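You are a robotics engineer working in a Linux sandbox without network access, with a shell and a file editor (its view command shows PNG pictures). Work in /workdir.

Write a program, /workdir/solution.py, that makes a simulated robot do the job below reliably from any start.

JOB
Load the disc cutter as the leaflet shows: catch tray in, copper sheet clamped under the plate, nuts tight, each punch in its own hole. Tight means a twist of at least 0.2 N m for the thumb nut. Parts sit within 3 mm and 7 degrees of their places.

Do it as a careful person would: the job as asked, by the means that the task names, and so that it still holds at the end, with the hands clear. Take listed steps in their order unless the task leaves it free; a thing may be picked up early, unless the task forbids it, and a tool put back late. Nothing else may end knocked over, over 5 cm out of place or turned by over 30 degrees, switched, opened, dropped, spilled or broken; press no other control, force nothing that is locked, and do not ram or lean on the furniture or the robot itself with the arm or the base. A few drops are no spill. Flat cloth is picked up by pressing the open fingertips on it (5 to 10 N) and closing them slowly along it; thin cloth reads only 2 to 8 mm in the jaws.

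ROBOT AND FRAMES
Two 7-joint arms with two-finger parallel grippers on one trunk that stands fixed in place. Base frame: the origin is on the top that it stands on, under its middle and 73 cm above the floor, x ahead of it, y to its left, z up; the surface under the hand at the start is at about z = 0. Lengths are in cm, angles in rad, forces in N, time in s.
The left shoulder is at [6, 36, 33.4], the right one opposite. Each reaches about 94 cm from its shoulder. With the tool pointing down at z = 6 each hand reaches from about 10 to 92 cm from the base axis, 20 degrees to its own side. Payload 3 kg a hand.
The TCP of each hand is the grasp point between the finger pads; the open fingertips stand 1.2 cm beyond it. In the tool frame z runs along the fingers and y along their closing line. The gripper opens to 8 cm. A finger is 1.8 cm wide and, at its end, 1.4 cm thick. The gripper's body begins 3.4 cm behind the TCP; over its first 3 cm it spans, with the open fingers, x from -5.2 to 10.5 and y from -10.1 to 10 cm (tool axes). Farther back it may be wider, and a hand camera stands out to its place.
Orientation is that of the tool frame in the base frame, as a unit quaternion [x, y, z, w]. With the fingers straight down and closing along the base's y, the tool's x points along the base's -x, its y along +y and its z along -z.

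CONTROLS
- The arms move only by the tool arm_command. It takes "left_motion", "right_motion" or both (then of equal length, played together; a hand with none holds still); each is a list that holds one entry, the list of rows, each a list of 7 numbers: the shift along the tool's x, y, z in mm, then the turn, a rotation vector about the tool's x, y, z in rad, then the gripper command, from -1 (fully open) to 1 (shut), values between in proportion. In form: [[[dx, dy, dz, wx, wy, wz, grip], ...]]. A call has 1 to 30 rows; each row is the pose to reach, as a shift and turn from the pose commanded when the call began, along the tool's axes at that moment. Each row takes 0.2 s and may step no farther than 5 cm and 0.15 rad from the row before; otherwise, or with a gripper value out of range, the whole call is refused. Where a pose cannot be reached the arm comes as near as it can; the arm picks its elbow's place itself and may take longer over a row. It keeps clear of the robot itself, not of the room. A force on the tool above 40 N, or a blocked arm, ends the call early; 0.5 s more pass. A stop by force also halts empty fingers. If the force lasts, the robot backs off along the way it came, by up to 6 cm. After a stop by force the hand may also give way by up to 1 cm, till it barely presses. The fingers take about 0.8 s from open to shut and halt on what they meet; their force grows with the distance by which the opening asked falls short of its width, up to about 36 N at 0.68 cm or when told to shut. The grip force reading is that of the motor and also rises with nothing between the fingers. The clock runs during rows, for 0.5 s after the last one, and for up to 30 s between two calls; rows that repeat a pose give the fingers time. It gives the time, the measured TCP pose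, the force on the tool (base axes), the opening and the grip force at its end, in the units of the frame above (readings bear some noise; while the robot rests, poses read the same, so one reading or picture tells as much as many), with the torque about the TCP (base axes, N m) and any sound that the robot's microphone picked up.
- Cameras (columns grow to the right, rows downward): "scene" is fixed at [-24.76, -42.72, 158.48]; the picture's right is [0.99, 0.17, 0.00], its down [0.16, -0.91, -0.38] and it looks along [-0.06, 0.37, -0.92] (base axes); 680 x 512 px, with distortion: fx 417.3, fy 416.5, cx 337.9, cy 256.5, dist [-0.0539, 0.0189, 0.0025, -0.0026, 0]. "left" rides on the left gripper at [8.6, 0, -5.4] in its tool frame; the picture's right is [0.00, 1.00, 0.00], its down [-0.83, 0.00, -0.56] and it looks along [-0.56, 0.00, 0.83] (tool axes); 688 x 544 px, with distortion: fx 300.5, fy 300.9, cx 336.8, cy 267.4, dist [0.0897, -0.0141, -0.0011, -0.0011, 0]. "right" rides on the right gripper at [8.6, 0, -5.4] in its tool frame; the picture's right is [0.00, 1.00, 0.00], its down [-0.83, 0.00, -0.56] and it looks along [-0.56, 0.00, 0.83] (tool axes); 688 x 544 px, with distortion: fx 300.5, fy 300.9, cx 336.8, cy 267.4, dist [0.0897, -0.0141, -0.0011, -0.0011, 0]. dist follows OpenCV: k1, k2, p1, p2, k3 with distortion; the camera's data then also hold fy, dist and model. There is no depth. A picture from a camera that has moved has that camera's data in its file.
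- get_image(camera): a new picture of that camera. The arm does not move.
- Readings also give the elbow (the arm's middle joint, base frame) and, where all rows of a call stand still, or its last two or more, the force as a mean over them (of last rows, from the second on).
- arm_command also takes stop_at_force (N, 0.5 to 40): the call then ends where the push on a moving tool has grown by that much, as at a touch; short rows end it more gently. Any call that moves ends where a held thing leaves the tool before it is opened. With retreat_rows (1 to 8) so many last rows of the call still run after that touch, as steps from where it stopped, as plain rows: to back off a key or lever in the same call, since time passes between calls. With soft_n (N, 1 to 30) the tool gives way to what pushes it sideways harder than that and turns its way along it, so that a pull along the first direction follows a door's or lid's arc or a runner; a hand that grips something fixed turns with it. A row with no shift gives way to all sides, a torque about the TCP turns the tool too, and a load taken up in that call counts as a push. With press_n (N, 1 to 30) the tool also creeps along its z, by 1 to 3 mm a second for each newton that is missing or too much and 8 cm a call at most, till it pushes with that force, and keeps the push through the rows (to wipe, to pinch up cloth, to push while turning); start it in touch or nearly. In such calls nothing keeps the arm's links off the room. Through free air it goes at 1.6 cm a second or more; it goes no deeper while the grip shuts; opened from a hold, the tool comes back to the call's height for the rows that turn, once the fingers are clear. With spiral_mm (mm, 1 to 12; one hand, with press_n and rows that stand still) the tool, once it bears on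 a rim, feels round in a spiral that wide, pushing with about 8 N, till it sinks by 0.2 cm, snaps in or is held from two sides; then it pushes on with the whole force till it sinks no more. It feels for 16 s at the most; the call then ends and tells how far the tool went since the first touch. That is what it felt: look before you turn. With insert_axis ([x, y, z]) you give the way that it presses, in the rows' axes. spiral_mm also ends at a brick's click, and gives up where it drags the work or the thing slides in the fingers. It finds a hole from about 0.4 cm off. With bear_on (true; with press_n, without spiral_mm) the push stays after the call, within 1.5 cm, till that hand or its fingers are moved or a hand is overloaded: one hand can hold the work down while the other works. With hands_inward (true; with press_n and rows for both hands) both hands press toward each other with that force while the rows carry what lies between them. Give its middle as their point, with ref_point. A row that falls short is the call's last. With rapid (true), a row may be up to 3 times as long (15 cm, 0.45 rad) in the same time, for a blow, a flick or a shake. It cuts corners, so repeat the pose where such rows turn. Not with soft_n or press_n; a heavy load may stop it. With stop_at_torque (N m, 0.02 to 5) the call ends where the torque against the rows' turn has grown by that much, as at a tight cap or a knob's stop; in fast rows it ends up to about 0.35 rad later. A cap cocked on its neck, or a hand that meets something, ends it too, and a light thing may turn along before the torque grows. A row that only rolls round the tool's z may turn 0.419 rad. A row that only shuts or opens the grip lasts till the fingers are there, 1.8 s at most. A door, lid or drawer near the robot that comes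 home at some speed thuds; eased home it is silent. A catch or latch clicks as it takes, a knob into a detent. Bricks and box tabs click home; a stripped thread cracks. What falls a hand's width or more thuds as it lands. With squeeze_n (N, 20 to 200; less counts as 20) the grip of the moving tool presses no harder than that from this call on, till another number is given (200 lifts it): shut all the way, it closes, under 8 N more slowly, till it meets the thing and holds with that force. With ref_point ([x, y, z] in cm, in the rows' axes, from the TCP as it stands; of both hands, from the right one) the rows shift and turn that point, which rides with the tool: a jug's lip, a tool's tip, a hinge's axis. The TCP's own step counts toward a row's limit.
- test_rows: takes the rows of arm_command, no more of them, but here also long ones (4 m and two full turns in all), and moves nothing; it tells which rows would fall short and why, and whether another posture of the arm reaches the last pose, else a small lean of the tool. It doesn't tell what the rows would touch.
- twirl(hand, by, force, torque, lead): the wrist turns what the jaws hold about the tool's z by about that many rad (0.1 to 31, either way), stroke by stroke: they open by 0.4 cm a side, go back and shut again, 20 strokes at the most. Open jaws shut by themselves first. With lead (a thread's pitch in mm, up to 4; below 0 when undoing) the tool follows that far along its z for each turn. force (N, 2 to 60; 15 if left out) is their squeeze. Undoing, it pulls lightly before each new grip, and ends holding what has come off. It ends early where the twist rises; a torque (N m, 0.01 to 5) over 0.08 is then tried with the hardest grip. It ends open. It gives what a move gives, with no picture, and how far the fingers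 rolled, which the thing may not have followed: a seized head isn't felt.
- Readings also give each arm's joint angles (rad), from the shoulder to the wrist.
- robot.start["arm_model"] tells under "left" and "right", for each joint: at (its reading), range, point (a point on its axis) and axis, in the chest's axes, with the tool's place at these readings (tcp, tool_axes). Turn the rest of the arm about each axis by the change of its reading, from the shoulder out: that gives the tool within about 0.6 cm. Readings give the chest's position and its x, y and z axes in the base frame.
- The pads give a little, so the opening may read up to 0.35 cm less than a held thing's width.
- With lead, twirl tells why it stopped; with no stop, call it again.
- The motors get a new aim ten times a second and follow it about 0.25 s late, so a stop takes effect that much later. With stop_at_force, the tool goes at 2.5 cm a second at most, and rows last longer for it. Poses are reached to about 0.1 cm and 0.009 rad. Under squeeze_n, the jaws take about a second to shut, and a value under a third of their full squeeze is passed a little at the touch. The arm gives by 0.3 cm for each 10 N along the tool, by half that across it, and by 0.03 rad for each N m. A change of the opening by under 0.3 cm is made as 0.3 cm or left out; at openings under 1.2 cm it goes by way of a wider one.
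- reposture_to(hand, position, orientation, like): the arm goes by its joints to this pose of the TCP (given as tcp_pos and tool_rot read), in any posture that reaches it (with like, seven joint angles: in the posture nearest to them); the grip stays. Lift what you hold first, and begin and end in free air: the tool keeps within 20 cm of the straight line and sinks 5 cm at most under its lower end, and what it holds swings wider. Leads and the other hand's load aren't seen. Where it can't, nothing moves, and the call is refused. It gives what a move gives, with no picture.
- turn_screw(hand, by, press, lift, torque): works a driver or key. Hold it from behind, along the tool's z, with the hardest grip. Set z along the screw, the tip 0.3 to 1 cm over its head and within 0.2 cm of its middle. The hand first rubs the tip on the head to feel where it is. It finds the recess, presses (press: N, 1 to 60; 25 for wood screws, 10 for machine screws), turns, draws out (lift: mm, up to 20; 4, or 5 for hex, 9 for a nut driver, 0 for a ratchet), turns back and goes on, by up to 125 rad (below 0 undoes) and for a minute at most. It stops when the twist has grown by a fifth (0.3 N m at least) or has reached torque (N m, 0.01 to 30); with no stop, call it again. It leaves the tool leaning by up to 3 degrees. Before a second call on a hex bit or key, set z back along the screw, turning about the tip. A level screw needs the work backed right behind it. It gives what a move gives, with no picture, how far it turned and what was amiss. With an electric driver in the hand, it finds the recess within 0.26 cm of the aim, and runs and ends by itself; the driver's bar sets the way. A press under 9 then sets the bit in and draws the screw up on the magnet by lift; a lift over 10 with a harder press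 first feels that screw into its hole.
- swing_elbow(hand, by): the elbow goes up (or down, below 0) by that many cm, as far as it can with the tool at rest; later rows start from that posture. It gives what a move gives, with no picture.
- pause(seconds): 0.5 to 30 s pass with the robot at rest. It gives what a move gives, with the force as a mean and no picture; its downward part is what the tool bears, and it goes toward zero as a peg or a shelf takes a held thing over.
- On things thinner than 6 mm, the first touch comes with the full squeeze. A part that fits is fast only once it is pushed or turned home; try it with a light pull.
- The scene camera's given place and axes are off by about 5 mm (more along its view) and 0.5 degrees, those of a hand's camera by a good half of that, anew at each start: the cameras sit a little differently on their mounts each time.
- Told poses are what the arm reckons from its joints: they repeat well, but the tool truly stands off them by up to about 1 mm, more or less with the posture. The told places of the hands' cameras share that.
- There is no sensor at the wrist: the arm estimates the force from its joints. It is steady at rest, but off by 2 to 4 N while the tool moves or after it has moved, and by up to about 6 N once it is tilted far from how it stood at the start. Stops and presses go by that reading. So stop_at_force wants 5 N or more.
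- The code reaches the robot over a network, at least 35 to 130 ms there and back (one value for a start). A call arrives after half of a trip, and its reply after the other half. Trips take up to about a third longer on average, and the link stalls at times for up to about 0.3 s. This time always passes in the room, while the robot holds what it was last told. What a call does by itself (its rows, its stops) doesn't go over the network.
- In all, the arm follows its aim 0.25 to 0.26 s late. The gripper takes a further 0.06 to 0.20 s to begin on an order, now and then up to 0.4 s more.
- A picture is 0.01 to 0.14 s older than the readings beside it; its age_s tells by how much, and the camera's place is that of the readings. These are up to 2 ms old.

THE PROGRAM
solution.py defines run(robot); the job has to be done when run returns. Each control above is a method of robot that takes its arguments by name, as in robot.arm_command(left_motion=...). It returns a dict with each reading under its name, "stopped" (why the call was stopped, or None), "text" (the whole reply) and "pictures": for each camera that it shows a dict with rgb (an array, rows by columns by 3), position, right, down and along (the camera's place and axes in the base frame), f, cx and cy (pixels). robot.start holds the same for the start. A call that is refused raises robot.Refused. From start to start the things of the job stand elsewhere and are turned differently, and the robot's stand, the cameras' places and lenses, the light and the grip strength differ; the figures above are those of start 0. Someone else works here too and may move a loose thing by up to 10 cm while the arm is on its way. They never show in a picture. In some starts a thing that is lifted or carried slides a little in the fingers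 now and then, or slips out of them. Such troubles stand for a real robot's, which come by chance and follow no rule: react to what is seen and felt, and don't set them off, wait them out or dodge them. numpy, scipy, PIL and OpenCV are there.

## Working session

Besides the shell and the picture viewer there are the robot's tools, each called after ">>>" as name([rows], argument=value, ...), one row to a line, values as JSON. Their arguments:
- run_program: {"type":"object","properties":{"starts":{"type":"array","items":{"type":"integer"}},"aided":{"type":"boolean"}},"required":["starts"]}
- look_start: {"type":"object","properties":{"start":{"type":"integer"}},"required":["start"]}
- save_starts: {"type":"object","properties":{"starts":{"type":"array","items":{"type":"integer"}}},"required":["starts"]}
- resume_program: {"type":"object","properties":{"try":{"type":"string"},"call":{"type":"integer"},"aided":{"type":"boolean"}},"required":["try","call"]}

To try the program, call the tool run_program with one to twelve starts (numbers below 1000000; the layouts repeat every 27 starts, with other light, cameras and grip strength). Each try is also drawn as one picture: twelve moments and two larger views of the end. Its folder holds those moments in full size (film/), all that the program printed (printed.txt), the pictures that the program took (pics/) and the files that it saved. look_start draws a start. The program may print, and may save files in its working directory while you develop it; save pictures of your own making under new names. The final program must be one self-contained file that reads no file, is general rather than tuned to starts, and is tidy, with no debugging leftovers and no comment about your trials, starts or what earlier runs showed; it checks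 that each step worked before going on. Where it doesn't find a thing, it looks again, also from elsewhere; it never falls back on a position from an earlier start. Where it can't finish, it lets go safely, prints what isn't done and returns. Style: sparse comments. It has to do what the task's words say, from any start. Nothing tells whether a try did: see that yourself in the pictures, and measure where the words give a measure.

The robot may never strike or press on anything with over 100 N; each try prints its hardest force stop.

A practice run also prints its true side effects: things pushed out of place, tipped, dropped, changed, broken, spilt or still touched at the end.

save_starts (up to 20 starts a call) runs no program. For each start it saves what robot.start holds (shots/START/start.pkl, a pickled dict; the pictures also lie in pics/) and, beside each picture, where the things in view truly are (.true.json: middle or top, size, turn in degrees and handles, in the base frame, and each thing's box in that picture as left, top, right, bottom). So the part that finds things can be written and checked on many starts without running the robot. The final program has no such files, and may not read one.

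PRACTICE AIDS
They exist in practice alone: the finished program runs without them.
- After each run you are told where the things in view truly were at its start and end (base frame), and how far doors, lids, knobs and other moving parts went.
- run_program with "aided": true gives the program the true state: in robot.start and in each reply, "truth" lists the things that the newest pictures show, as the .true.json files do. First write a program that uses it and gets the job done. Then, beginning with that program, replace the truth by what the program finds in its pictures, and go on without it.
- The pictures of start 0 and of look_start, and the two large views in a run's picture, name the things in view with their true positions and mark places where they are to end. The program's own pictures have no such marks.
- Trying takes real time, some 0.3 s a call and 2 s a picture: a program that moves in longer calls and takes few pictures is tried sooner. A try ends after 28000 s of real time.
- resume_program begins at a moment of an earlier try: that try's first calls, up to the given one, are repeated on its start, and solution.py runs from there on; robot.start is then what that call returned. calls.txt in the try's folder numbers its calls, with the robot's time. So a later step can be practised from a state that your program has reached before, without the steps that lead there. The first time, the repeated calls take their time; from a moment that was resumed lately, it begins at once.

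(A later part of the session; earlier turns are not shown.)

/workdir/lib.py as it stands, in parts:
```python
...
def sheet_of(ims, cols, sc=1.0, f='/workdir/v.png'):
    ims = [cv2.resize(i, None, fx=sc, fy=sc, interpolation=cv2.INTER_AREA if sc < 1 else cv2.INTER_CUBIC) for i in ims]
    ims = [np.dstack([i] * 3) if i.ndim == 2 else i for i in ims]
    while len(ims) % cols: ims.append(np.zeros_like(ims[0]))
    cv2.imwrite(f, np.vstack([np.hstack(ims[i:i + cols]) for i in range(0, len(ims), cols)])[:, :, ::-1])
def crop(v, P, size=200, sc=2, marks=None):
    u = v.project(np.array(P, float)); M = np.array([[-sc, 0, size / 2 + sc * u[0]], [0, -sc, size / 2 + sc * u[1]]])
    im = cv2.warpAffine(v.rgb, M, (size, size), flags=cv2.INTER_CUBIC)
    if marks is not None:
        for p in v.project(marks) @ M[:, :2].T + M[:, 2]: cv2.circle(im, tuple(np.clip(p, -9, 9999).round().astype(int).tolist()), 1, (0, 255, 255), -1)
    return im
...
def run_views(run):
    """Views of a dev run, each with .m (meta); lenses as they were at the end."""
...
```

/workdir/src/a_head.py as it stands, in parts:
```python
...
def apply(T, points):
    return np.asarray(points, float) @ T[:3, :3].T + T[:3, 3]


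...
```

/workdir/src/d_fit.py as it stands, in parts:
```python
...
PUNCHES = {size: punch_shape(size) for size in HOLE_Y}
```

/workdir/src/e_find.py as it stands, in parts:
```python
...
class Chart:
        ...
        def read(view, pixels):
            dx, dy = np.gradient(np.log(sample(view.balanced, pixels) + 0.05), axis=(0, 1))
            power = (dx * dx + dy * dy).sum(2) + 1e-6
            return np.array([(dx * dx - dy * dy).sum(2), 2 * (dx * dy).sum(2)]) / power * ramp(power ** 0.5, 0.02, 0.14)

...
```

```bash
cd /workdir && cat src/e_find.py
```

```text
# ---------------------------------------------------------------- finding things

CORE = np.outer(np.linspace(0.6, 4.4, 8), Z)


class Chart:
    """A grid over the bench on which several views are laid over each other."""

    CELL = 0.25

    def __init__(self, frame, views, screens=()):
        grid = np.meshgrid(np.arange(-34, 40, self.CELL), np.arange(-56, 52, self.CELL), 0, indexing='ij')
        self.frame, self.views, self.weights = frame, views, []
        self.points = apply(frame, np.stack(grid, -1)[:, :, 0]).astype(np.float32)
        coarse = self.points[2::4, 2::4] + 2 * Z
        for view in views:
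            weight = ramp(np.linalg.norm(coarse - view.eye, axis=2), 75, 25)
            weight *= ~hidden(coarse.reshape(-1, 3), view.eye, screens).reshape(weight.shape)
            self.weights.append(np.kron(weight, np.ones((4, 4))).astype(np.float32))

    def blend(self, read, z):
        """The mean of what read(view, pixels) gives at a height, over the views that show each cell."""
        total, count = 0, 0.05
        for view, weight in zip(self.views, self.weights):
            pixels = view.project(self.points + np.multiply.outer(z, Z))
            weight = weight * cv2.erode(view.shows(pixels).astype(np.uint8), None)
            total, count = total + read(view, pixels) * weight, count + weight
        return np.array(total / count, np.float32, ndmin=3)

    def tinted(self, tint, z):
        return self.blend(lambda view, pixels: sample(view.tint(tint), pixels), z)

    def lines(self, z):
        """The direction of edges, as the cosine and sine of twice the angle."""
        def read(view, pixels):
            dx, dy = np.gradient(np.log(sample(view.balanced, pixels) + 0.05), axis=(0, 1))
            power = (dx * dx + dy * dy).sum(2) + 1e-6
            return np.array([(dx * dx - dy * dy).sum(2), 2 * (dx * dy).sum(2)]) / power * ramp(power ** 0.5, 0.02, 0.14)

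        return ndimage.gaussian_filter(self.blend(read, z), (0, 0.8, 0.8))

    def stamp(self, shape, T):
        """How the shape shows on the chart when its middle is over the centre cell."""
        half = math.ceil((np.linalg.norm(shape.points - shape.middle, axis=1).max() + 1.3) / self.CELL)
        if shape.tint:
            ticks = np.arange(-half, half + 1) * self.CELL
            cells = np.stack(np.meshgrid(ticks, ticks, 0, indexing='ij'), -1)[:, :, 0]
            distance = np.min([solid.distance(cells) for solid in shape.solids(T)], 0)
            inside, around = distance < 0, (distance > 0.5) & (distance < 1.2)
            return [inside / inside.sum() - 0.6 * around / around.sum()]
        marks = apply(T, shape.marks)[..., :2]
        marks = marks[np.abs(marks[:, 0]).max(1) < half * self.CELL]
        along = unit(marks[:, 1] - marks[:, 0])
        cells = tuple((marks[:, 0] / self.CELL + half).round().astype(int).T)
        stamps = np.zeros((2, 2 * half + 1, 2 * half + 1))
        np.add.at(stamps[0], cells, (along[:, 1] ** 2 - along[:, 0] ** 2) / len(marks))
        np.add.at(stamps[1], cells, -2 * along[:, 0] * along[:, 1] / len(marks))
        return stamps

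    def search(self, shape, evidence, attitudes, z, count, least=0.0):
        """Likely poses of the shape with its middle at height z, the best first."""
        poses = [pose(axes=axes) @ pose(-shape.middle) for axes in attitudes]
        best, which = np.full(self.points.shape[:2], -1.0), np.zeros(self.points.shape[:2], int)
        for i, T in enumerate(poses):
            score = sum(cv2.filter2D(layer, -1, stamp, borderType=cv2.BORDER_CONSTANT)
                        for layer, stamp in zip(evidence, self.stamp(shape, T)))
            which[score > best] = i
            best = np.maximum(best, score)
        cells = np.argwhere((best == ndimage.maximum_filter(best, 9)) & (best > least))
        cells = sorted(map(tuple, cells), key=lambda cell: -best[cell])[:count]
        z = np.broadcast_to(z, best.shape)
        return [pose(self.points[cell] + z[cell] * Z, self.frame[:3, :3]) @ poses[which[cell]] for cell in cells]


def first(items):
    return items[0]


def headings(step, low=0, high=360, axes=np.eye(3)):
    return [turn(Z, angle) @ axes for angle in np.arange(low, high, step)]


def spun(shape, T, axes):
    """The pose with the shape turned about its middle, in its own axes."""
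    return T @ pose(shape.middle, axes) @ pose(-shape.middle)


def best_fit(shape, poses, views, spread=LOOSE, others=(), reaches=HOMING):
    """The agreement and pose of the best of the fits that begin at these poses."""
    fits = [fit(shape, T, views, spread, reaches, others) for T in poses]
    return max(((agreement(shape, T, views, others)[0], T) for T in fits), key=first, default=(0, None))


def nearest_views(views, point, count=6):
    seeing = [view for view in views if view.shows(view.project(point[None]))[0]]
    return sorted(seeing, key=lambda view: np.linalg.norm(view.eye - point))[:count]


def filling(T, views, others):
    """How black the pictures are along a punch's axis; few views count for less."""
    points, total, count = apply(T, CORE), 0.0, 0.7
    for view in views:
        pixels = view.project(points)
        side_on = np.linalg.norm(np.cross(unit(view.eye - points[4]), T[:3, 2]))
        seen = (view.shows(pixels) & ~hidden(points, view.eye, others)) * ramp(side_on, 0.25, 0.6)
        dark = np.max([sample(view.tint('black'), pixels + shift) for shift in ((3, 0), (-3, 0), (0, 3), (0, -3))], 0)
        total, count = total + (dark * seen).mean(), count + seen.mean()
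    return total / count


def number_seen(size, T, views, others=()):
    """Evidence that a punch's white number is at its top (above 0) or at its other end (below 0)."""
    ticks = np.linspace(-0.7, 0.7, 35) * size
    face = np.stack(np.meshgrid(ticks, ticks, 0), -1)[:, :, 0]
    inner = np.linalg.norm(face, axis=2) < 0.3 * size
    evidence, weight = 0.0, 0.5
    for view in views:
        for sign, z in ((1, PUNCH_LENGTH), (-1, 0)):
            points = apply(T, face + z * Z)
            sight = view.eye - apply(T, z * Z)
            height = sign * T[:3, 2] @ sight / (sight @ sight) * size * view.focal[0]
            pixels = view.project(points)
            if height > 6 and view.shows(pixels[inner]).all():
                seen = ~hidden(points[inner], view.eye, others)
                bright = np.log(sample(view.balanced, pixels).mean(2) + 0.08)
                strokes_ = cv2.morphologyEx(bright, cv2.MORPH_TOPHAT, np.ones((9, 9), np.uint8))[inner]
                share = ramp(height, 6, 16) * ramp(seen.mean(), 0.3, 0.8)
                evidence += sign * share * (2 * ramp(np.percentile(strokes_, 90), 0.08, 0.3) - 1)
                weight += share
    return evidence / weight


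class Part:
    def __init__(self, name, shape, size=None):
        self.name, self.shape, self.size = name, shape, size
        self.T, self.home, self.score, self.twist, self.failures = None, None, 0.0, 0.0, 0
        self.tried = self.done = self.felt = False

    @property
    def middle(self):
        return apply(self.T, self.shape.middle)

    def solids(self):
        return [] if self.T is None else self.shape.solids(self.T)


class Bench:
    """Where everything is."""

    def __init__(self, trunk):
        self.trunk, self.board, self.leaflet, self.cloth = trunk, None, None, []
        self.cutter, self.tray = Part('cutter base', CUTTER), Part('catch tray', TRAY)
        self.sheet, self.plate = Part('copper sheet', SHEET), Part('guide plate', PLATE)
        self.nuts = [Part('thumb nut', NUT), Part('thumb nut', NUT)]
        self.punches = [Part(f'{size * 10:.0f} mm punch', shape, size) for size, shape in PUNCHES.items()]
        self.parts = [self.tray, self.sheet, self.plate, *self.nuts, *self.punches]

    def room(self):
        if self.board is None:
            return [block(-90, 120, 56, 90, 0, 150), block(44, 120, -90, 90, 0, 27), block(0, 44, -90, 90, 0, 11)]
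        leaflet = self.board @ pose((15, 0, 0)) if self.leaflet is None else self.leaflet
        walls = [block(-90, 90, 52.3, 90, 0, 150), block(40.5, 90, -90, 90, 0, 150)]
        return [wall.placed(self.board) for wall in walls] + LEAFLET.solids(leaflet) + self.cloth

    def supports(self):
        fixed = [] if self.board is None else [solid.placed(self.board) for solid in BOARD.blocks + RACKS + BATTENS]
        return [block(-20, 120, -90, 90, -10, 0)] + fixed

    def things(self, *without):
        return [solid for part in [self.cutter] + self.parts if part not in without for solid in part.solids()]

    def screens(self, *without):
        return self.things(*without) + self.supports()[1:] + self.room()[2:3]

    def ground(self, points, *without):
        """The height of what a thing would rest on at these places."""
        height = np.zeros(points.shape[:-1])
        for solid in self.supports()[1:] + self.things(self.tray, *self.nuts, *self.punches, *without):
            if not solid.round:
                level = np.concatenate([points[..., :2], np.full_like(points[..., :1], solid.T[2, 3])], -1)
                height = np.where(solid.distance(level) < 0, np.maximum(height, solid.T[2, 3] + solid.half[2]), height)
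        return height

    def levelled(self, part, T):
        """The nearest pose in which the part lies or stands flat on what is under it."""
        shape, quarter = part.shape, round(tilt_of(T) / 90)
        flat = T[:3, 2] * [1, 1, 0] if quarter == 1 else (1 - quarter) * Z
        level = pose(apply(T, shape.middle), swing_onto(T[:3, 2], flat) @ T[:3, :3]) @ pose(-shape.middle)
        rest = self.ground(apply(level, shape.points), part).max()
        if part.size and quarter != 1:
            rest = SHEET_TOP if rest > DIE_TOP else min(self.ground(level[None, :3, 3], part)[0], BOARD_TOP)
        return moved(level, (rest - apply(level, np.concatenate(shape.bodies))[:, 2].min()) * Z)

    def settled(self, part, T, views):
        """The pose made exactly level, unless the views show that the part leans."""
        shape, others = part.shape, self.screens(part)
        level = fit(shape, self.levelled(part, T), views, LEVEL, (4, 3, 2), others)
        even = np.ptp(self.ground(apply(level, 1.3 * (shape.points - shape.middle) + shape.middle), part)) < 0.05
        allowance = 0.25 if even or part.size and abs(T[2, 2]) > 0.7 else 0.04
        return level if agreement(shape, level, views, others)[0] > agreement(shape, T, views, others)[0] - allowance else T

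    def find_board(self, views):
        chart = Chart(pose((30, 6, 0)), views)
        poses = chart.search(BOARD, chart.tinted('green', BOARD_TOP), headings(4, -24, 25), BOARD.middle[2], 2, 0.2)
        score, T = best_fit(BOARD, poses, views, LEVEL, reaches=(14, 9, 5, 3))
        self.board = T if score > 0.2 else None
        return score > 0.2

    def seats(self, part):
        """Where the part belongs."""
        if part.shape is NUT:
            studs = [self.cutter.T @ pose((0, y, PLATE_TOP)) for y in (STUD_Y, -STUD_Y)]
            others = [nut for nut in self.nuts if nut.done and nut is not part]
            return [T for T in studs if all(apart(T, nut.T)[0] > 3 for nut in others)]
        height = {TRAY: SLOT_FLOOR, SHEET: DIE_TOP}.get(part.shape, SHEET_TOP)
        return [self.cutter.T @ pose((0, HOLE_Y.get(part.size, 0), height))]

    def move_cutter(self, T):
        for part in self.parts:
            if part.done:
                part.T = T @ inverse(self.cutter.T) @ part.T
        self.cutter.T = T

    def face(self):
        """What shows best where the cutter is, and its pose in the cutter's frame."""
        return (self.plate, pose(SHEET_TOP * Z)) if self.plate.done else (self.cutter, pose())

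    def track_cutter(self, views, spread=(0.5, 0.5, 0.12, 0.1, 0.1, 2)):
        """Correct the cutter's pose; False if the views show that it isn't there."""
        face, offset = self.face()
        others, known = self.screens(face), self.cutter.T @ offset
        T = fit(face.shape, known, views, np.minimum(spread, (0.12, 0.12, 0.08, 1, 1, 0.4)), (4, 3, 2), others)
        score, count = agreement(face.shape, T, views, others)
        far_score, far = best_fit(face.shape, [known], views, spread, others)
        if far_score > score + 0.05:
            score, T = far_score, far
        if count > 50 and score > 0.4:
            self.move_cutter(T @ inverse(offset))
        return count < 110 or score > 0.4

    def find_cutter(self, views):
        if self.cutter.T is not None and self.track_cutter(views, LEVEL):
            return True
        (face, offset), chart = self.face(), Chart(self.board, views, self.trunk)
        top = PLATE_TOP if self.plate.done else DIE_TOP
        poses = chart.search(face.shape, chart.lines(top), headings(3, -45, 46), apply(offset, face.shape.middle)[2], 3)
        score, T = best_fit(face.shape, poses, views, LEVEL)
        if score > 0.3:
            self.move_cutter(T @ inverse(offset))
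        return score > 0.3

    def find_surroundings(self, views):
        chart = Chart(self.board, views, self.trunk)
        lower_edge = Shape([block(-0.1, 0.1, -21, 21, 0, 0.1)], marks=[rectangle(0, 0.01, -21, 21, 0)])
        lines = chart.lines(0.5) * (apply(inverse(self.board), chart.points)[..., 0] > 14.6)
        poses = chart.search(lower_edge, lines, headings(1.5, -15, 16), 0.05, 3)
        poses = [T @ pose((x, y, 0)) for T in poses for x in (-0.7, 0) for y in (-1.5, 0, 1.5)]
        score, T = best_fit(LEAFLET, poses, views[:8], LEVEL, self.trunk, (6, 4, 2))
        self.leaflet = T if score > 0.3 else None
        blue = cv2.morphologyEx(np.uint8(chart.tinted('blue', 1.0)[0] > 0.5), cv2.MORPH_OPEN, np.ones((7, 7)))
        blue = chart.points[(blue > 0) & (chart.points @ self.board[:3, 1] - self.board[:3, 3] @ self.board[:3, 1] < -26)]
        heaps = (((0, 0, 0), 2.5), ((2.5, 2.5, 0), 4.5)) if len(blue) > 1500 else ()
        self.cloth = [Solid(pose(), blue.min(0) + inset, blue.max(0) - inset + top * Z) for inset, top in heaps]

    def find_large(self, chart, part, heights):
        shape, poses = part.shape, []
        for z in heights:
            evidence = chart.tinted(shape.tint, z) if shape.tint else chart.lines(z)
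            middle = z - (shape.middle[2] if shape is PLATE else 0)
            poses += chart.search(shape, evidence, headings(5, 0, 180 if shape is SHEET else 360), middle, 2, 0.08)
        if shape is PLATE:
            poses += [spun(shape, T, turn(Z, 180)) for T in poses]
        others = self.screens(part)
        poses = [T for T in poses if gap(apply(T, shape.middle[None]), self.things(part)) > -0.2]
        score, T = best_fit(shape, poses, chart.views, others=others, reaches=(9, 5, 3))
        if score > 0.35:
            views = nearest_views(chart.views, apply(T, shape.middle))
            part.T, part.score = self.settled(part, fit(shape, T, views, LOOSE, others=others), views), score

    def is_free(self, point):
        local = apply(inverse(self.board), point)
        return abs(local[1]) < 50 and local[0] < 38 and gap(point[None], self.things(self.tray) + self.trunk + self.room()[:3]) > 0.2

    def could_rest(self, part, T):
        points = apply(T, part.shape.points)
        clear = gap(points, self.things(self.tray, part) + self.room()[:3] + self.trunk) > -0.35
        return clear and (points[:, 2] - self.ground(points, part)).min() < 0.8

    def find_nuts(self, chart):
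        z = self.ground(chart.points) + 0.9
        brass = chart.tinted('brass', z) * (np.abs(z - 3.2) > 0.01)
        found = []
        for T in chart.search(NUT, brass, [np.eye(3)], z, 6, 0.25):
            middle = apply(T, NUT.middle)
            views = nearest_views(chart.views, middle, 4)
            if self.is_free(middle):
                tilts = [np.eye(3), turn(X, 180)] + headings(90, axes=turn(Y, 45)) + headings(45, axes=turn(Y, 90))
                poses = [spun(NUT, T, axes) for axes in tilts]
                _, T = best_fit(NUT, poses, views, (1, 1, 0.5, 20, 20, 20), self.screens(), (5, 3, 2))
                flipped = T @ pose(1.94 * Z, turn(X, 180))
                found.append((*best_fit(NUT, [T, flipped], views, LOOSE, self.screens(), (4, 3, 2)), views))
        found.sort(key=first, reverse=True)
        for part in (nut for nut in self.nuts if nut.T is None):
            found = [nut for nut in found if nut[0] > 0.4 and self.is_free(apply(nut[1], NUT.middle))]
            if found:
                part.T, part.score = self.settled(part, *found[0][1:]), found[0][0]

    def find_punches(self, chart):
        usual, others = PUNCHES[1.4], self.screens()
        ground = self.ground(chart.points)
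        standing = np.min([chart.tinted('black', z) for z in (2.6, 3.5, 4.4)], 0)
        poses = chart.search(PUNCHES[1.0], standing, [np.eye(3)], np.minimum(ground, BOARD_TOP) + 2.6, 12, 0.12)
        lying = chart.tinted('black', ground + 0.8)
        poses += chart.search(usual, lying, headings(15, 0, 180, turn(Y, 90)), ground + 0.8, 10, 0.25)
        missing = [part for part in self.punches if part.T is None]
        found = []
        for T in poses:
            views = nearest_views(chart.views, apply(T, usual.middle), 5)
            spread = (1, 1, 0.2, 1, 1, 1) if tilt_of(T) < 45 else (1, 1, 0.4, 8, 8, 10)
            if self.is_free(apply(T, usual.middle)):
                _, better = max((best_fit(PUNCHES[size], [T], views, spread, others, (7, 5)) for size in (1.2, 1.9)), key=first)
                if filling(better, chart.views, others) > 0.3:
                    fits = [best_fit(part.shape, [T, better], views, spread, others, (5, 4, 3)) for part in missing]
                    fits = [(score * self.could_rest(part, T), T) for (score, T), part in zip(fits, missing)]
                    score, T = max(fits, key=first)
                    found.append((score * filling(T, chart.views, others), T, fits, views))
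        kept = []
        for punch in sorted(found, key=first, reverse=True):
            taken = [solid for other in kept for solid in usual.solids(other[1])]
            if punch[0] > 0.25 and len(kept) < len(missing) and gap(apply(punch[1], CORE), taken) > 0.2:
                kept.append(punch)
        scores = np.array([[score for score, _ in punch[2]] for punch in kept]).reshape(len(kept), len(missing))
        for i, k in zip(*linear_sum_assignment(-scores)):
            part, T, views = missing[k], kept[i][2][k][1], kept[i][3]
            outward = (apply(T, usual.middle) - self.board[:3, 3]) @ T[:3, 2]
            if tilt_of(T) > 45 and number_seen(part.size, T, chart.views, others) + 0.15 * np.sign(outward) < 0:
                T = spun(part.shape, T, turn(X, 180))
            part.T, part.score = self.settled(part, T, views), kept[i][0]

    def find_parts(self, views):
        """Look for every part whose place is not known."""
        chart = Chart(self.board, views, self.trunk + self.room()[2:3])
        for part, heights in ((self.tray, [1.7]), (self.sheet, [0.5, 2.2, SHEET_TOP]), (self.plate, [1.4, 2.1, 2.9, PLATE_TOP])):
            if part.T is None:
                self.find_large(chart, part, heights)
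        if any(part.T is None for part in self.nuts):
            self.find_nuts(chart)
        if any(part.T is None for part in self.punches):
            self.find_punches(chart)

    def track(self, part, views):
        """Correct the pose of a part that lies about; False if the views don't show it there."""
        level = min(tilt_of(part.T), abs(tilt_of(part.T) - 90)) < 0.8
        spread = (0.6, 0.6, 0.1, 0.3, 0.3, 4) if level else (0.5, 0.5, 0.2, 4, 4, 5)
        others = self.screens(part)
        part.T = fit(part.shape, part.T, views, spread, HOMING[2 * (len(views) > 1):], others)
        part.score = agreement(part.shape, part.T, views[-1:], others)[0]
        return part.score > 0.4 / len(views)

    def check_seat(self, part, views):
        """Whether the views show the part in its seat. A nut may stand anywhere on its stud."""
        seat = min(self.seats(part), key=lambda T: apart(T, part.T)[0])
        others, round_ = self.screens(part), part.shape not in (TRAY, SHEET, PLATE)
        spread = (0.05, 0.05, 0.7, 2, 2, 1) if round_ else (0.4, 0.4, 0.05 + 0.5 * (part is self.plate), 0.5, 0.5, 3)
        poses = [part.T] + [moved(seat, z * Z) for z in ((0, 0.6, 1.2) if round_ else ())]
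        part.score, part.T = best_fit(part.shape, poses, views, spread, others, (6, 4, 3, 2))
        if part.size:
            # Black punches show poorly against each other, so the seat has the benefit of the doubt.
            score, T = best_fit(part.shape, [seat], views, (0.05, 0.05, 0.08, 1, 1, 1), others, (3, 2))
            if score > part.score - 0.12:
                part.score, part.T = score, T
        x, y, z = (inverse(seat) @ part.T)[:3, 3]
        turned = 0 if round_ else abs((heading(part.T) - heading(seat) + 90) % 180 - 90)
        allowed = 0.6 if part is self.plate else 0.19 if part is self.sheet and not part.done else 0.25
        return (part.score > (0.3 if part.size else 0.35 if round_ else 0.48) and max(turned, tilt_of(part.T)) < 4 and math.hypot(x, y) < allowed
                and -0.35 < z < (1.25 if part.shape is NUT else 0.28))

    def take_as_seated(self, part, views):
        """Count the part as done if it is in its seat. The plate can lie so low only with the studs in its holes."""
        seated = self.check_seat(part, views)
        if seated and part is self.plate:
            self.move_cutter(upright(part.T) @ pose((self.cutter.T[2, 3] - part.T[2, 3]) * Z))
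        part.done = seated
        return seated
```

```bash
cd /workdir && cat lib.py | head -120
```

```text
import glob, pickle, sys, time
for f in sorted(glob.glob('/workdir/src/[a-z]_*.py')): exec(compile(open(f).read(), f, 'exec'))
def data(s):
    d = pickle.load(open(sorted(glob.glob(f'/workdir/runs/*_start{s}/data.pkl'))[-1], 'rb'))
    mounts = {h: Lens() for h in HANDS}
    vs = []
    for k in d['shots']:
        v = View(k['picture'], mounts[k['hand']], k['tool'], k['width']); v.tag, v.hand = k['tag'], k['hand']; vs.append(v)
    return vs, d['truth']
def sheet_of(ims, cols, sc=1.0, f='/workdir/v.png'):
    ims = [cv2.resize(i, None, fx=sc, fy=sc, interpolation=cv2.INTER_AREA if sc < 1 else cv2.INTER_CUBIC) for i in ims]
    ims = [np.dstack([i] * 3) if i.ndim == 2 else i for i in ims]
    while len(ims) % cols: ims.append(np.zeros_like(ims[0]))
    cv2.imwrite(f, np.vstack([np.hstack(ims[i:i + cols]) for i in range(0, len(ims), cols)])[:, :, ::-1])
def crop(v, P, size=200, sc=2, marks=None):
    u = v.project(np.array(P, float)); M = np.array([[-sc, 0, size / 2 + sc * u[0]], [0, -sc, size / 2 + sc * u[1]]])
    im = cv2.warpAffine(v.rgb, M, (size, size), flags=cv2.INTER_CUBIC)
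    if marks is not None:
        for p in v.project(marks) @ M[:, :2].T + M[:, 2]: cv2.circle(im, tuple(np.clip(p, -9, 9999).round().astype(int).tolist()), 1, (0, 255, 255), -1)
    return im
def phys(run, f='phys.pkl'):
    d = pickle.load(open(glob.glob(f'/workdir/runs/{run}*/{f}')[0], 'rb'))
    mounts = {h: Lens() for h in HANDS}; vs = []
    for k in d['shots']:
        v = View(k['picture'], mounts[k['hand']], k['tool'], k['width']); v.tag, v.hand, v.truth = k['tag'], k['hand'], k.get('truth'); vs.append(v)
    return vs
def lab(im, t):
    im = np.ascontiguousarray(im); cv2.putText(im, t, (5, 20), 0, 0.7, (0, 255, 255), 2); return im

def ortho(v, C, x0, x1, y0, y1, z, ppc, img=None):
    xs = np.arange(x1, x0, -1 / ppc); ys = np.arange(y1, y0, -1 / ppc)
    P = np.stack([*np.meshgrid(xs, ys, indexing='ij'), np.full((len(xs), len(ys)), z)], -1)
    uv = v.project(apply(C, P)).astype(np.float32)
    return cv2.remap(v.rgb if img is None else img, uv, None, cv2.INTER_CUBIC)
def get(tr, n): return [t for t in tr if n in t['name']]
def cutter_of(tr): return pose(np.array(get(tr, 'cutter base')[0]['centre']) * [1, 1, 0])
def calibrated(s):
    vs, tr = data(s); C = cutter_of(tr)
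    for h in HANDS:
        hv = [v for v in vs if v.hand == h and v.tag in ('die', 'survey')]
        if hv: fit(CUTTER, C, hv, (1, 1, .01, .05, .05, 3), (12, 8, 5, 3, 2, 2), lens=hv[0].lens)
    return vs, tr, C
SIZES = {'ten': 1.0, 'twelve': 1.2, 'fourteen': 1.4, 'sixteen': 1.6, 'nineteen': 1.9, 'twenty-two': 2.2}
def shape_of(t):
    n = t['name']
    return PUNCHES[SIZES[n.split()[0]]] if 'punch' in n else {'catch tray': TRAY, 'copper sheet': SHEET, 'guide plate': PLATE, 'thumb nut': NUT}.get(n)
def rough(t):
    sh = shape_of(t); return pose(t['centre'], turn(Z, t['yaw'] + 90)) @ pose(-sh.middle)
def overlay(v, sh, T, size=400, sc=2, others=()):
    e, o = sh.edges(T, v, others); return crop(v, apply(T, sh.middle), size, sc, apply(T, e[:, 0]))
def trunk_solids():
    t = [rod(pose(), 5, 0, 7.5), rod(pose((-4, 0, 0)), 3, 0, 110)]
    for y in (36, -36): T = pose((6, y, 0)); t += [rod(T, 8, 0, 28), Solid(T, (-16, -9.5, 0), (3.5, 9.5, 5))]
    return t
def compare(bench, tr, quiet=True):
    out = []
    for p in bench.parts:
        ts = [t for t in tr if shape_of(t) is p.shape]
        if p.T is None: out.append(f'MISSING {p.name}'); continue
        if not ts: continue
        t = min(ts, key=lambda t: np.linalg.norm(p.middle - t['centre'])); e = p.middle - t['centre']
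        dt = tilt_of(p.T) - t['tilt']; dy = 0
        if p.shape in (TRAY, PLATE, SHEET): dy = (heading(p.T) - t['yaw'] - 90 + 180) % 360 - 180
        if p.shape is SHEET: dy = (dy + 90) % 180 - 90
        bad = np.linalg.norm(e) > 0.3 or abs(dt) > 4 or abs(dy) > 2
        if bad or not quiet: out.append(f"{'BAD ' if bad else ''}{p.name} e{e.round(2).tolist()} tilt {tilt_of(p.T):.0f}/{t['tilt']} dy {dy:.1f} s{getattr(p, 'score', 0):.2f}")
        elif p.size and t['tilt'] > 45: out.append(f'{p.name} top->{p.T[:2, 2].round(1).tolist()} at x{(p.middle - bench.board[:3, 3])[0]:.0f}')
    return out
class FakeRobot:
    class Refused(Exception): pass
    def __init__(s): s.start = pickle.load(open('/workdir/shots/13/start.pkl', 'rb'))
def job_from(state):
    j = Job(FakeRobot()); b = j.bench
    b.board, b.leaflet, b.cutter.T = state['board'], state['leaflet'], state['cutter']; b.cloth = [Solid(T, -h, h) for T, h in state['cloth']]
    for p, (T, d) in zip(b.parts, state['parts']): p.T, p.done = T, d
    b.sheet.home = b.sheet.T
    return j
def lean_of(T): return f'y{math.degrees(math.atan2(-T[1, 0], -T[0, 0])):.0f} l{math.degrees(math.asin(np.clip(T[2, 0], -1, 1))):.0f}'
def dry(j, verbose=True):
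    b = j.bench; out = []
    def carry_out(m):
        t = time.time() - j.t0
        if verbose or not m.final or m.cost > 3.5 or t > 8: out.append(f"{m.part.name} {m.arm.name[0]} {'' if m.final else 'ASIDE' + str((m.place.T[:3, 3] - b.board[:3, 3]).round().tolist()) + ' T%d' % tilt_of(m.place.T)} {'RELAY ' + lean_of(m.grip.relay.tool) + str(m.grip.relay.tool[2, 3]) + ('' if j.chooser.meeting(m.arm, m.part, m.grip, m.grip.relay) else ' NOMEET') if m.grip.relay else ''}{'ASKEW' * m.grip.askew} g{m.grip.approach[:3, 3].round(1).tolist()} c{m.grip.cost:.1f}+{m.pick.cost:.1f}+{m.place.cost:.1f} {lean_of(m.pick.T @ m.grip.tool)}>{lean_of(m.place.T @ (m.grip.relay or m.grip).tool)} {t:.0f}s")
        m.part.T, m.part.done = m.place.T, m.final; j.t0 = time.time()
    j.carry_out = carry_out; [setattr(n, 'twist', 1) for n in b.nuts]; j.t0 = time.time()
    try:
        for _ in range(30):
            if not j.step(): break
        else: out.append('LOOP')
    except Trouble as e: out.append(f'TROUBLE {e} {time.time() - j.t0:.0f}s')
    return out
def why(j, part, n=6, grips=None):
    b = j.bench; rows = []
    loose = [o for o in b.parts if o is not part and o.T is not None and not o.done]
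    for g in grips or grips_for(part):
        for T in likenesses(part, part.T):
            tools = np.array([T @ g.approach @ pose(-k * Z) for k in (HOVER, 3, 0)])
            if tools[0, 2, 2] > -0.15: continue
            body, fing = carried(tools, HAND_BODY).reshape(-1, 3), carried(tools, finger_points(g.opening)).reshape(-1, 3)
            th = b.things(part, *loose)
            c = dict(tb=gap(body, th) - .3, tf=gap(fing, th) - .12, sb=gap(body, b.supports()) - .3, sf=gap(fing, b.supports()) - .1, rb=gap(body, b.room()) - .3, rf=gap(fing, b.room()) - .4, trunk=min(gap(body, b.trunk), gap(fing, b.trunk)) - .7)
            for o in loose: c[o.name] = float(room_beside(tools, g.opening, o.solids()).min())
            rows.append((min(v for k, v in c.items() if ' ' not in k), c, g, tools))
    rows.sort(key=lambda r: -r[0])
    for m, c, g, tools in rows[:n]:
        w = [round(float(Planner(a, a.other, REST, b, [part] + loose).postures(tools[None])[1][0]), 1) for a in (j.left, j.right)]
        print('   ', lean_of(tools[0]), 'grip', g.tool[:3, 3].round(2), (inverse(g.tool) @ g.approach)[1, 2:].round(2), {k: round(float(v), 2) for k, v in c.items() if v < 0.3}, 'ik L/R', w)
def run_views(run):
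    """Views of a dev run, each with .m (meta); lenses as they were at the end."""
    import json
    from PIL import Image
    d = glob.glob(f'/workdir/runs/{run}')[0]; P = pickle.load(open(d + '/views.pkl', 'rb')); lenses = {h: Lens() for h in HANDS}; out = {}
    for m in P['views']: lenses[m['hand']].mount, lenses[m['hand']].white = m['mount'], m['white']
    files = sorted((f for f in glob.glob(d + '/pics/*.png') if not f.split('/')[-1].startswith('000')), key=lambda f: int(f.split('/')[-1].split('_')[0]))[-len(P['views']):]
    class Lazy(dict):
        def __missing__(s, n):
            m = s.meta[n]; f = files[list(s.meta).index(n)][:-4]; assert m['hand'] in f
            pic = json.load(open(f + '.json')); pic['rgb'] = np.array(Image.open(f + '.png').convert('RGB'))
            v = View(pic, lenses[m['hand']], m['tool'], m['width']); v.m, v.n = m, n; s[n] = v; return v
    out = Lazy(); out.meta = {m['n']: m for m in P['views']}; out.start = P['start']; out.lenses = lenses
```

```bash
cd /workdir && cat src/d_fit.py src/c_view.py
```

```text
# ---------------------------------------------------------------- fitting shapes to pictures

LEVEL = (1.0, 1.0, 0.01, 0.03, 0.03, 3)
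LOOSE = (1.0, 1.0, 0.5, 8, 8, 6)
HOMING = (9, 6, 4, 3, 2)


def strokes(corners, step=0.3):
    """Samples along a closed line, each as a point and a second one just beyond it."""
    closed = np.concatenate([corners, corners[:1]])
    run = np.r_[0, np.cumsum(np.linalg.norm(np.diff(closed, axis=0), axis=1))]
    at = np.linspace(0, run[-1], max(14, round(run[-1] / step)), endpoint=False)[:, None] + [0.05, 0.06]
    return np.stack([np.interp(at, run, coordinate) for coordinate in closed.T], -1)


def circle(radius, z, y=0.0):
    angles = np.linspace(0, 2 * np.pi, 32, endpoint=False)
    return np.c_[radius * np.cos(angles), y + radius * np.sin(angles), np.full(32, z)]


def rectangle(x0, x1, y0, y1, z):
    return np.array([(x0, y0, z), (x1, y0, z), (x1, y1, z), (x0, y1, z)], float)


class Shape:
    """A thing's solids, the convex bodies whose outline shows in its tint, and the edges marked on it."""

    def __init__(self, blocks, bodies=(), marks=(), tint=None, step=0.3):
        self.blocks, self.tint = blocks, tint
        self.bodies = [np.concatenate(body) for body in bodies]
        self.marks = np.concatenate([strokes(mark, step) for mark in marks] + [np.zeros((0, 2, 3))])
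        self.points = np.concatenate([block.surface() for block in blocks])
        self.middle = (self.points.min(0) + self.points.max(0)) / 2

    def solids(self, T):
        return [block.placed(T) for block in self.blocks]

    def outline(self, T, view):
        camera = inverse(view.camera()) @ T

        def flat(points):
            local = apply(camera, points)
            return (view.focal * local[:, :2] / np.maximum(local[:, 2:], 0.5)).astype(np.float32)

        rims = [body[cv2.convexHull(flat(body), returnPoints=False)[:, 0]] for body in self.bodies]
        found = [np.zeros((0, 2, 3))]
        for rim in rims:
            edges = strokes(rim, 0.25)
            for other in (flat(other) for other in rims if other is not rim):
                edges = edges[[cv2.pointPolygonTest(other, p, True) < -1 for p in flat(edges[:, 0]).tolist()]]
            found.append(edges)
        return np.concatenate(found)

    def edges(self, T, view, others=()):
        """The samples of its edges that the view shows, in its own frame, and which lie on the outline."""
        outline = self.outline(T, view)
        edges = np.concatenate([outline, self.marks])
        outer = np.arange(len(edges)) < len(outline)
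        points = apply(T, edges[:, 0])
        seen = view.shows(view.project(points))
        raised = points + 0.1 * np.sign(edges[:, 0, 2:] - 0.5) * T[:3, 2]
        seen[~outer] &= ~hidden(raised[~outer], view.eye, self.solids(T))
        seen &= ~hidden(points, view.eye, others)
        return edges[seen], outer[seen]


def nearest_edges(view, edges, outer, tint, reach):
    """For each sample: the best edge within reach across it, the normal, its offset in pixels and its weight."""
    pixels = view.project(edges)
    along = unit(pixels[:, 1] - pixels[:, 0])
    normal = along[:, ::-1] * [1, -1]
    step = 0.5 if reach < 9 else 1.0
    offsets = np.arange(-reach - 2, reach + 2.01, step)
    line = pixels[:, :1] + offsets[:, None] * normal[:, None]
    profile = sum(sample(view.balanced, line + k * along[:, None]) for k in (-1, 0, 1)) / 3
    change = np.linalg.norm(np.gradient(profile, step, axis=1), axis=2) / np.sqrt(profile.mean(2) + 0.05)
    fitting = view.shows(line).astype(float)
    if tint:
        inside = sample(view.tint(tint), line - 2.5 * normal[:, None])
        outside = sample(view.tint(tint), line + 2.5 * normal[:, None])
        fitting *= np.where(outer[:, None], 0.3 + 0.7 * ramp(inside - outside, -0.1, 0.4), 1)
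    peak = (change >= np.roll(change, 1, 1)) & (change >= np.roll(change, -1, 1)) & (np.abs(offsets) <= reach)
    merit = peak * fitting * np.sqrt(change) * (1 - 0.5 * (offsets / reach) ** 2)
    best = np.clip(merit.argmax(1), 1, len(offsets) - 2)
    rows = np.arange(len(best))
    a, b, c = (change[rows, best + k] for k in (-1, 0, 1))
    offset = offsets[best] + step * np.clip(0.5 * (a - c) / np.minimum(a - 2 * b + c, -1e-6), -0.5, 0.5)
    weight = (peak * fitting)[rows, best] * ramp(b, 2 * view.noise, 5 * view.noise + 0.01)
    return pixels[:, 0] + offset[:, None] * normal, normal, offset, weight


def agreement(shape, T, views, others=()):
    """The share of the shape's visible edges that the pictures bear out, and how many samples are visible."""
    total, count = 0.0, 0
    for view in views:
        edges, outer = shape.edges(T, view, others)
        if len(edges) > 3:
            _, _, offset, weight = nearest_edges(view, apply(T, edges), outer, shape.tint, 2)
            total, count = total + (weight * np.exp(-(offset / 1.3) ** 2)).sum(), count + len(edges)
    return total / max(count, 1), count


def fit(shape, T, views, spread, reaches=(6, 3, 2), others=(), frame=None, lens=None):
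    """The pose near T whose edges match the views.

    spread gives the likely shift (cm) and turn (degrees) along the frame's axes, by default upright ones at the
    shape's middle. With a lens, the mount of its camera is corrected as well.
    """
    frame = pose(apply(T, shape.middle)) if frame is None else frame
    sigma = np.r_[spread[:3], np.radians(spread[3:]), [0.3] * 3 + [0.006] * 3 if lens else []]
    x = np.r_[np.zeros(6), lens.mount if lens else []]
    local = inverse(frame) @ T

    def posed(x):
        return frame @ twisted(x) @ local

    for reach in reaches:
        found = []
        for view in views:
            edges, outer = shape.edges(posed(x), view, others)
            if len(edges) > 3:
                nearness = np.clip(28 / np.linalg.norm(view.eye - frame[:3, 3]), 1, 1 + max(reach - 2, 0) / 4)
                found.append((view, edges[:, 0],
                              *nearest_edges(view, apply(posed(x), edges), outer, shape.tint, round(reach * nearness))))
        if not found:
            break

        def misses(x):
            at, mount = posed(x), x[6:] if lens else None
            return np.concatenate([((view.project(apply(at, points), mount) - pixels) * normal).sum(1)
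                                   for view, points, pixels, normal, _, _ in found])

        trust, miss = np.concatenate([f[-1] for f in found]), misses(x)
        slope = np.stack([(misses(x + 1e-3 * step) - miss) / 1e-3 for step in np.diag(sigma)], 1)
        change = np.zeros(len(x))
        for scale in np.linspace(reach, max(0.5, reach / 4), 6):
            weight = trust / (1 + ((miss + slope @ change) / scale) ** 2) / (4 * scale ** 2)
            change = -np.linalg.solve(slope.T * weight @ slope + np.eye(len(x)), slope.T * weight @ miss + x / sigma)
        x = x + change * sigma
        if lens:
            lens.mount = x[6:]
    return posed(x)


def fit_in_jaws(shape, taken, last, view, others):
    """The agreement and pose of a held thing: it is as it was taken or last seen, has sunk, or has slid some other way."""
    frame = view.tool @ pose(axes=swing_onto(Z, -view.tool[2, :3] * [1, 0, 1]))
    known = [(0, last)] if all(np.less(apart(taken, last), (0.15, 2))) else [(0.04, last), (0, taken)]
    trials = [(doubt, T, pose(), (0.06, 0.05, 0.04, 0.3, 1.5, 0.3), (4, 3, 2)) for doubt, T in known]
    trials += [(doubt + 0.1, T, pose(z * Z), (0.08, 0.05, 0.8, 0.3, 1.5, 0.3), HOMING) for doubt, T in known for z in (0, 0.7, 1.5)]
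    trials += [(0.25, last, pose(x * X, turn(Y, tilt)), (0.8, 0.05, 0.8, 0.5, 15, 0.5), HOMING)
               for x, tilt in ((0, 0), (0.7, 0), (-0.7, 0), (0, 15), (0, -15))]
    fits = [fit(shape, frame @ slide @ inverse(frame) @ T, [view], spread, reaches, others, frame)
            for _, T, slide, spread, reaches in trials]
    share, count = np.array([agreement(shape, T, [view], others) for T in fits]).T
    scores = share * np.minimum(count / max(0.8 * count[0], 20), 1)
    best = np.argmax(scores - [trial[0] for trial in trials])
    return scores[best], fits[best]


def hole_marks(z):
    return [circle(size / 2 + 0.015, z, y) for size, y in HOLE_Y.items()]


def cuboid(x0, x1, y0, y1, z0, z1, bevel=0.0):
    layers = [(z0, 1, 1), (z1, 1, 1), (z0 + bevel, 1, 0), (z0 + bevel, 0, 1), (z1 - bevel, 1, 0), (z1 - bevel, 0, 1)]
    return [rectangle(x0 + a * bevel, x1 - a * bevel, y0 + b * bevel, y1 - b * bevel, z)
            for z, a, b in layers[:6 if bevel else 2]]


def punch_shape(size):
    r = size / 2
    body = [circle(r - 0.01, 0), circle(r - 0.01, PUNCH_LENGTH - 0.35), circle(r - 0.15, PUNCH_LENGTH)]
    return Shape([rod(pose(), r, 0, PUNCH_LENGTH)], [body], tint='black')


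CUTTER = Shape(
    [block(-2.2, 2.2, -10, 10, 3.2, DIE_TOP), block(3.4, 4, -7, 7, BOARD_TOP, 3.2),
     block(-4, 4, 7, 10.4, BOARD_TOP, 3.2), block(-4, 4, -10.4, -7, BOARD_TOP, 3.2),
     rod(pose(STUD_Y * Y), 0.4, DIE_TOP, STUD_TOP), rod(pose(-STUD_Y * Y), 0.4, DIE_TOP, STUD_TOP)],
    [[circle(0.4, DIE_TOP, y), circle(0.4, STUD_TOP - 0.08, y), circle(0.32, STUD_TOP, y)] for y in (STUD_Y, -STUD_Y)],
    [rectangle(-2.2, 2.2, -10, 10, DIE_TOP), *hole_marks(DIE_TOP)])
BOARD = Shape([block(-10, 14, -28, 28, 0, BOARD_TOP)], [[rectangle(-10, 14, -28, 28, BOARD_TOP)]], tint='green')
RACKS = [block(8.2, 11.85, 13.2, 26.9, 0, 2.3), block(8.2, 11.85, -26.9, -13.2, 0, 2.3)]
BATTEN_TOP = (10.5, 0, 1.7)
BATTENS = [block(7.9, 13.1, y - 0.4, y + 0.4, 0, 1.7) for y in (-6.9, 6.9)]
BATTENS += [block(-6.2, -3.0, y - 0.4, y + 0.4, 0, 2.1) for y in (15, 25)]
CARD = pose((0, 0, 0.5), turn(Y, 30))
LEAFLET = Shape([Solid(CARD, (0, -21, 0), (14, 21, 30))], step=0.6,
                marks=[apply(CARD, rectangle(0, 30, -21, 21, 0)[:, ::-1])])
TRAY = Shape([block(-3.3, 3.3, -6.6, 6.6, 0, 1.6), block(-6, -3.3, -0.8, 0.8, 0, 1.8)],
             [cuboid(-3.3, 3.3, -6.6, 6.6, 0, 1.6, 0.12), cuboid(-6, -3, -0.8, 0.8, 0, 1.8, 0.12)], tint='red')
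SHEET = Shape([block(-2.7, 2.7, -7.5, 7.5, 0, 0.1)], [cuboid(-2.7, 2.7, -7.5, 7.5, 0, 0.1)], tint='copper')
PLATE = Shape([block(-2.1, 2.1, -10, 10, 0, 1.2)], [cuboid(-2.1, 2.1, -10, 10, 0, 1.2)],
              [rectangle(-2.1, 2.1, -10, 10, 1.2), *hole_marks(1.1), circle(0.42, 1.1, STUD_Y), circle(0.42, 1.1, -STUD_Y)])
NUT = Shape([rod(pose(), 1.3, 0.4, 1.5), rod(pose(), 0.73, 0, 0.4)],
            [[circle(1.22, 0.42), circle(1.3, 0.5), circle(1.3, 1.44), circle(1.24, 1.5)], [circle(0.73, 0), circle(0.73, 0.5)]],
            [circle(0.43, 1.5), circle(0.43, 0), circle(0.73, 0)], 'brass', 0.2)
PUNCHES = {size: punch_shape(size) for size in HOLE_Y}

# ---------------------------------------------------------------- pictures

class Lens:
    """What is learnt about a hand camera: the correction to its mount, and how the bare bench looks in it."""

    def __init__(self):
        self.mount, self.white = np.zeros(6), None


class View:
    """One picture of a hand camera."""

    def __init__(self, picture, lens, tool, width):
        axes = np.array([picture['right'], picture['down'], picture['along']], float).T
        # The camera is placed from the tool's reading, so that both share the same error.
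        self.told = pose(apply(tool, CAMERA), Rotation.from_matrix(axes).as_matrix())
        self.lens, self.tool, self.width, self.tints = lens, tool, width, {}
        self.focal = np.array([picture['f'], picture.get('fy', picture['f'])], float)
        self.centre = np.array([picture['cx'], picture['cy']], float)
        self.dist = np.array(picture.get('dist', np.zeros(5)), float)
        self.rgb = np.asarray(picture['rgb'], np.uint8)
        self.free = np.zeros(self.rgb.shape[:2], np.uint8)
        self.free[4:int(self.centre[1] + 0.78 * self.focal[1]), 4:-4] = 1
        for side in (1, -1):
            finger = (FINGER + Y * width / 2) * [1, side, 1]
            for part in (finger[:, 2] >= -0.7, finger[:, 2] <= -0.7):
                hull = cv2.convexHull(self.project(apply(tool, finger[part])).round().astype(np.int32))
                cv2.fillConvexPoly(self.free, hull, 0)
                cv2.polylines(self.free, [hull], True, 0, 8 if lens.mount.any() else 20)
        smooth = cv2.GaussianBlur(self.rgb.astype(np.float32), (0, 0), 0.7)
        if lens.white is None:
            bench = self.project(np.stack(np.meshgrid(np.arange(8, 45), np.arange(-45, 45), 0), -1).reshape(-1, 3))
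            colours = sample(smooth, bench[self.shows(bench)])
            lens.white = np.median(colours[colours.sum(1) > np.percentile(colours.sum(1), 55)], 0)
        self.balanced = (smooth + 4) / (lens.white + 4)
        patch = cv2.blur(self.balanced[10:300], (1, 3))
        self.noise = np.median(np.linalg.norm(np.gradient(patch, axis=1), axis=2) / np.sqrt(patch.mean(2) + 0.05))

    def shows(self, pixels):
        return sample(self.free, pixels, cv2.INTER_NEAREST) > 0

    def tint(self, name):
        """How much each pixel looks like the named material, from 0 to 1."""
        if name not in self.tints:
            tone = np.log(cv2.GaussianBlur(self.balanced, (0, 0), 0.7))
            light, red, blue = tone.sum(2) / 3, tone[..., 0] - tone[..., 1], tone[..., 2] - tone[..., 1]
            if name == 'green':
                value = ramp(red, -0.1, -0.2) * ramp(blue, 0.15, 0.05)
            elif name == 'blue':
                value = ramp(red, -0.08, -0.16) * ramp(blue, 0.12, 0.22)
            elif name == 'red':
                value = ramp(red + blue, 0.25, 0.5) * ramp(red, 0.25, 0.4)
            elif name == 'copper':
                glare = np.maximum(ramp(light, 0.22, 0.36), ramp(light, -0.3, -0.15) * ramp(red - blue + light / 2, 0.16, 0.26))
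                value = np.maximum(ramp(red, 0.2, 0.33) * ramp(red + blue, 0.4, 0.25), glare)
            elif name == 'brass':
                value = ramp(blue, -0.16, -0.32) * ramp(red, 0.36, 0.26)
            else:
                size = int(np.clip(3.2 * self.focal[0] / (self.eye[2] - 3), 25, 110))
                around = cv2.morphologyEx(tone[..., 1], cv2.MORPH_CLOSE, np.ones((size, size), np.uint8))
                on_board = ramp(cv2.blur(self.tint('green'), (size, size)), 0.2, 0.4)
                on_board *= ramp(np.abs(red + 0.02), 0.22, 0.12) * ramp(np.abs(blue - 0.05), 0.24, 0.14)
                grey = np.maximum(ramp(np.abs(red - 0.08), 0.32, 0.22), ramp(light, -1.25, -1.55) * ramp(red, 0.3, 0.2))
                sunk = ramp(around - tone[..., 1], 0.3, 0.7) * grey * ramp(blue, 0.3, 0.2)
                value = np.maximum(on_board, sunk) * ramp(light, -0.3, -0.65)
            self.tints[name] = value.astype(np.float32)
        return self.tints[name]

    def camera(self, mount=None):
        mount = self.lens.mount if mount is None else mount
        return self.told @ twisted(mount)

    @property
    def eye(self):
        return self.camera()[:3, 3]

    def project(self, points, mount=None):
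        """Pixels of points; those behind or far beside the camera land outside the picture."""
        camera = self.camera(mount)
        x, y, z = np.tensordot(camera[:3, :3].T, points - camera[:3, 3], (1, -1))
        depth = np.maximum(z, np.sqrt(x * x + y * y) / 2 + 1e-6)
        x, y = x / depth, y / depth
        k1, k2, p1, p2, k3 = self.dist
        r = x * x + y * y
        scale = 1 + r * (k1 + r * (k2 + r * k3))
        return np.stack([(x * scale + 2 * p1 * x * y + p2 * (r + 2 * x * x)) * self.focal[0] + self.centre[0],
                         (y * scale + p1 * (r + 2 * y * y) + 2 * p2 * x * y) * self.focal[1] + self.centre[1]], -1)


def sample(image, pixels, mode=cv2.INTER_LINEAR):
    """Values of an image at an array of pixels; zero outside."""
    flat = np.asarray(pixels, np.float32).reshape(-1, 2)
    padded = np.zeros((len(flat) // 128 + 1, 128, 2), np.float32)
    padded.reshape(-1, 2)[:len(flat)] = flat
    values = cv2.remap(image, padded, None, mode).reshape((-1,) + image.shape[2:])
    return values[:len(flat)].reshape(np.shape(pixels)[:-1] + image.shape[2:])
```

```bash
cd /workdir && sed -n 120,140p lib.py; cat > t.py <<'EOF'
exec(open('lib.py').read())
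V=run_views('032_start109')
ims=[]
for n in (675,678,750,755):
    v=V[n]; nxt=[k for k in V.meta if k>n][0]
    T=V.meta[nxt]['state']['parts'][10][0]
    ims.append(crop(v, apply(T,PUNCHES[2.2].middle),400,2 if n in(675,) else 1.3))
sheet_of(ims,4,0.8)
EOF
python3 t.py
```

```text
    out = Lazy(); out.meta = {m['n']: m for m in P['views']}; out.start = P['start']; out.lenses = lenses
    return out
def job_at(V, n):
    FakeRobot.__init__ = lambda s: setattr(s, 'start', dict(V.start))
    m = V.meta[n]; j = job_from(m['state'])
    for a, q in zip((j.left, j.right), m['joints']):
        j.link.reading[a.name + '_joint angles'] = q; T = a.chain.forward(np.array(q)[None])[0][0]
        j.link.reading[a.name + '_tcp_pos'], j.link.reading[a.name + '_tool_rot'] = T[:3, 3], Rotation.from_matrix(T[:3, :3]).as_quat()
        a.lens = V.lenses[a.name]
    return j
```

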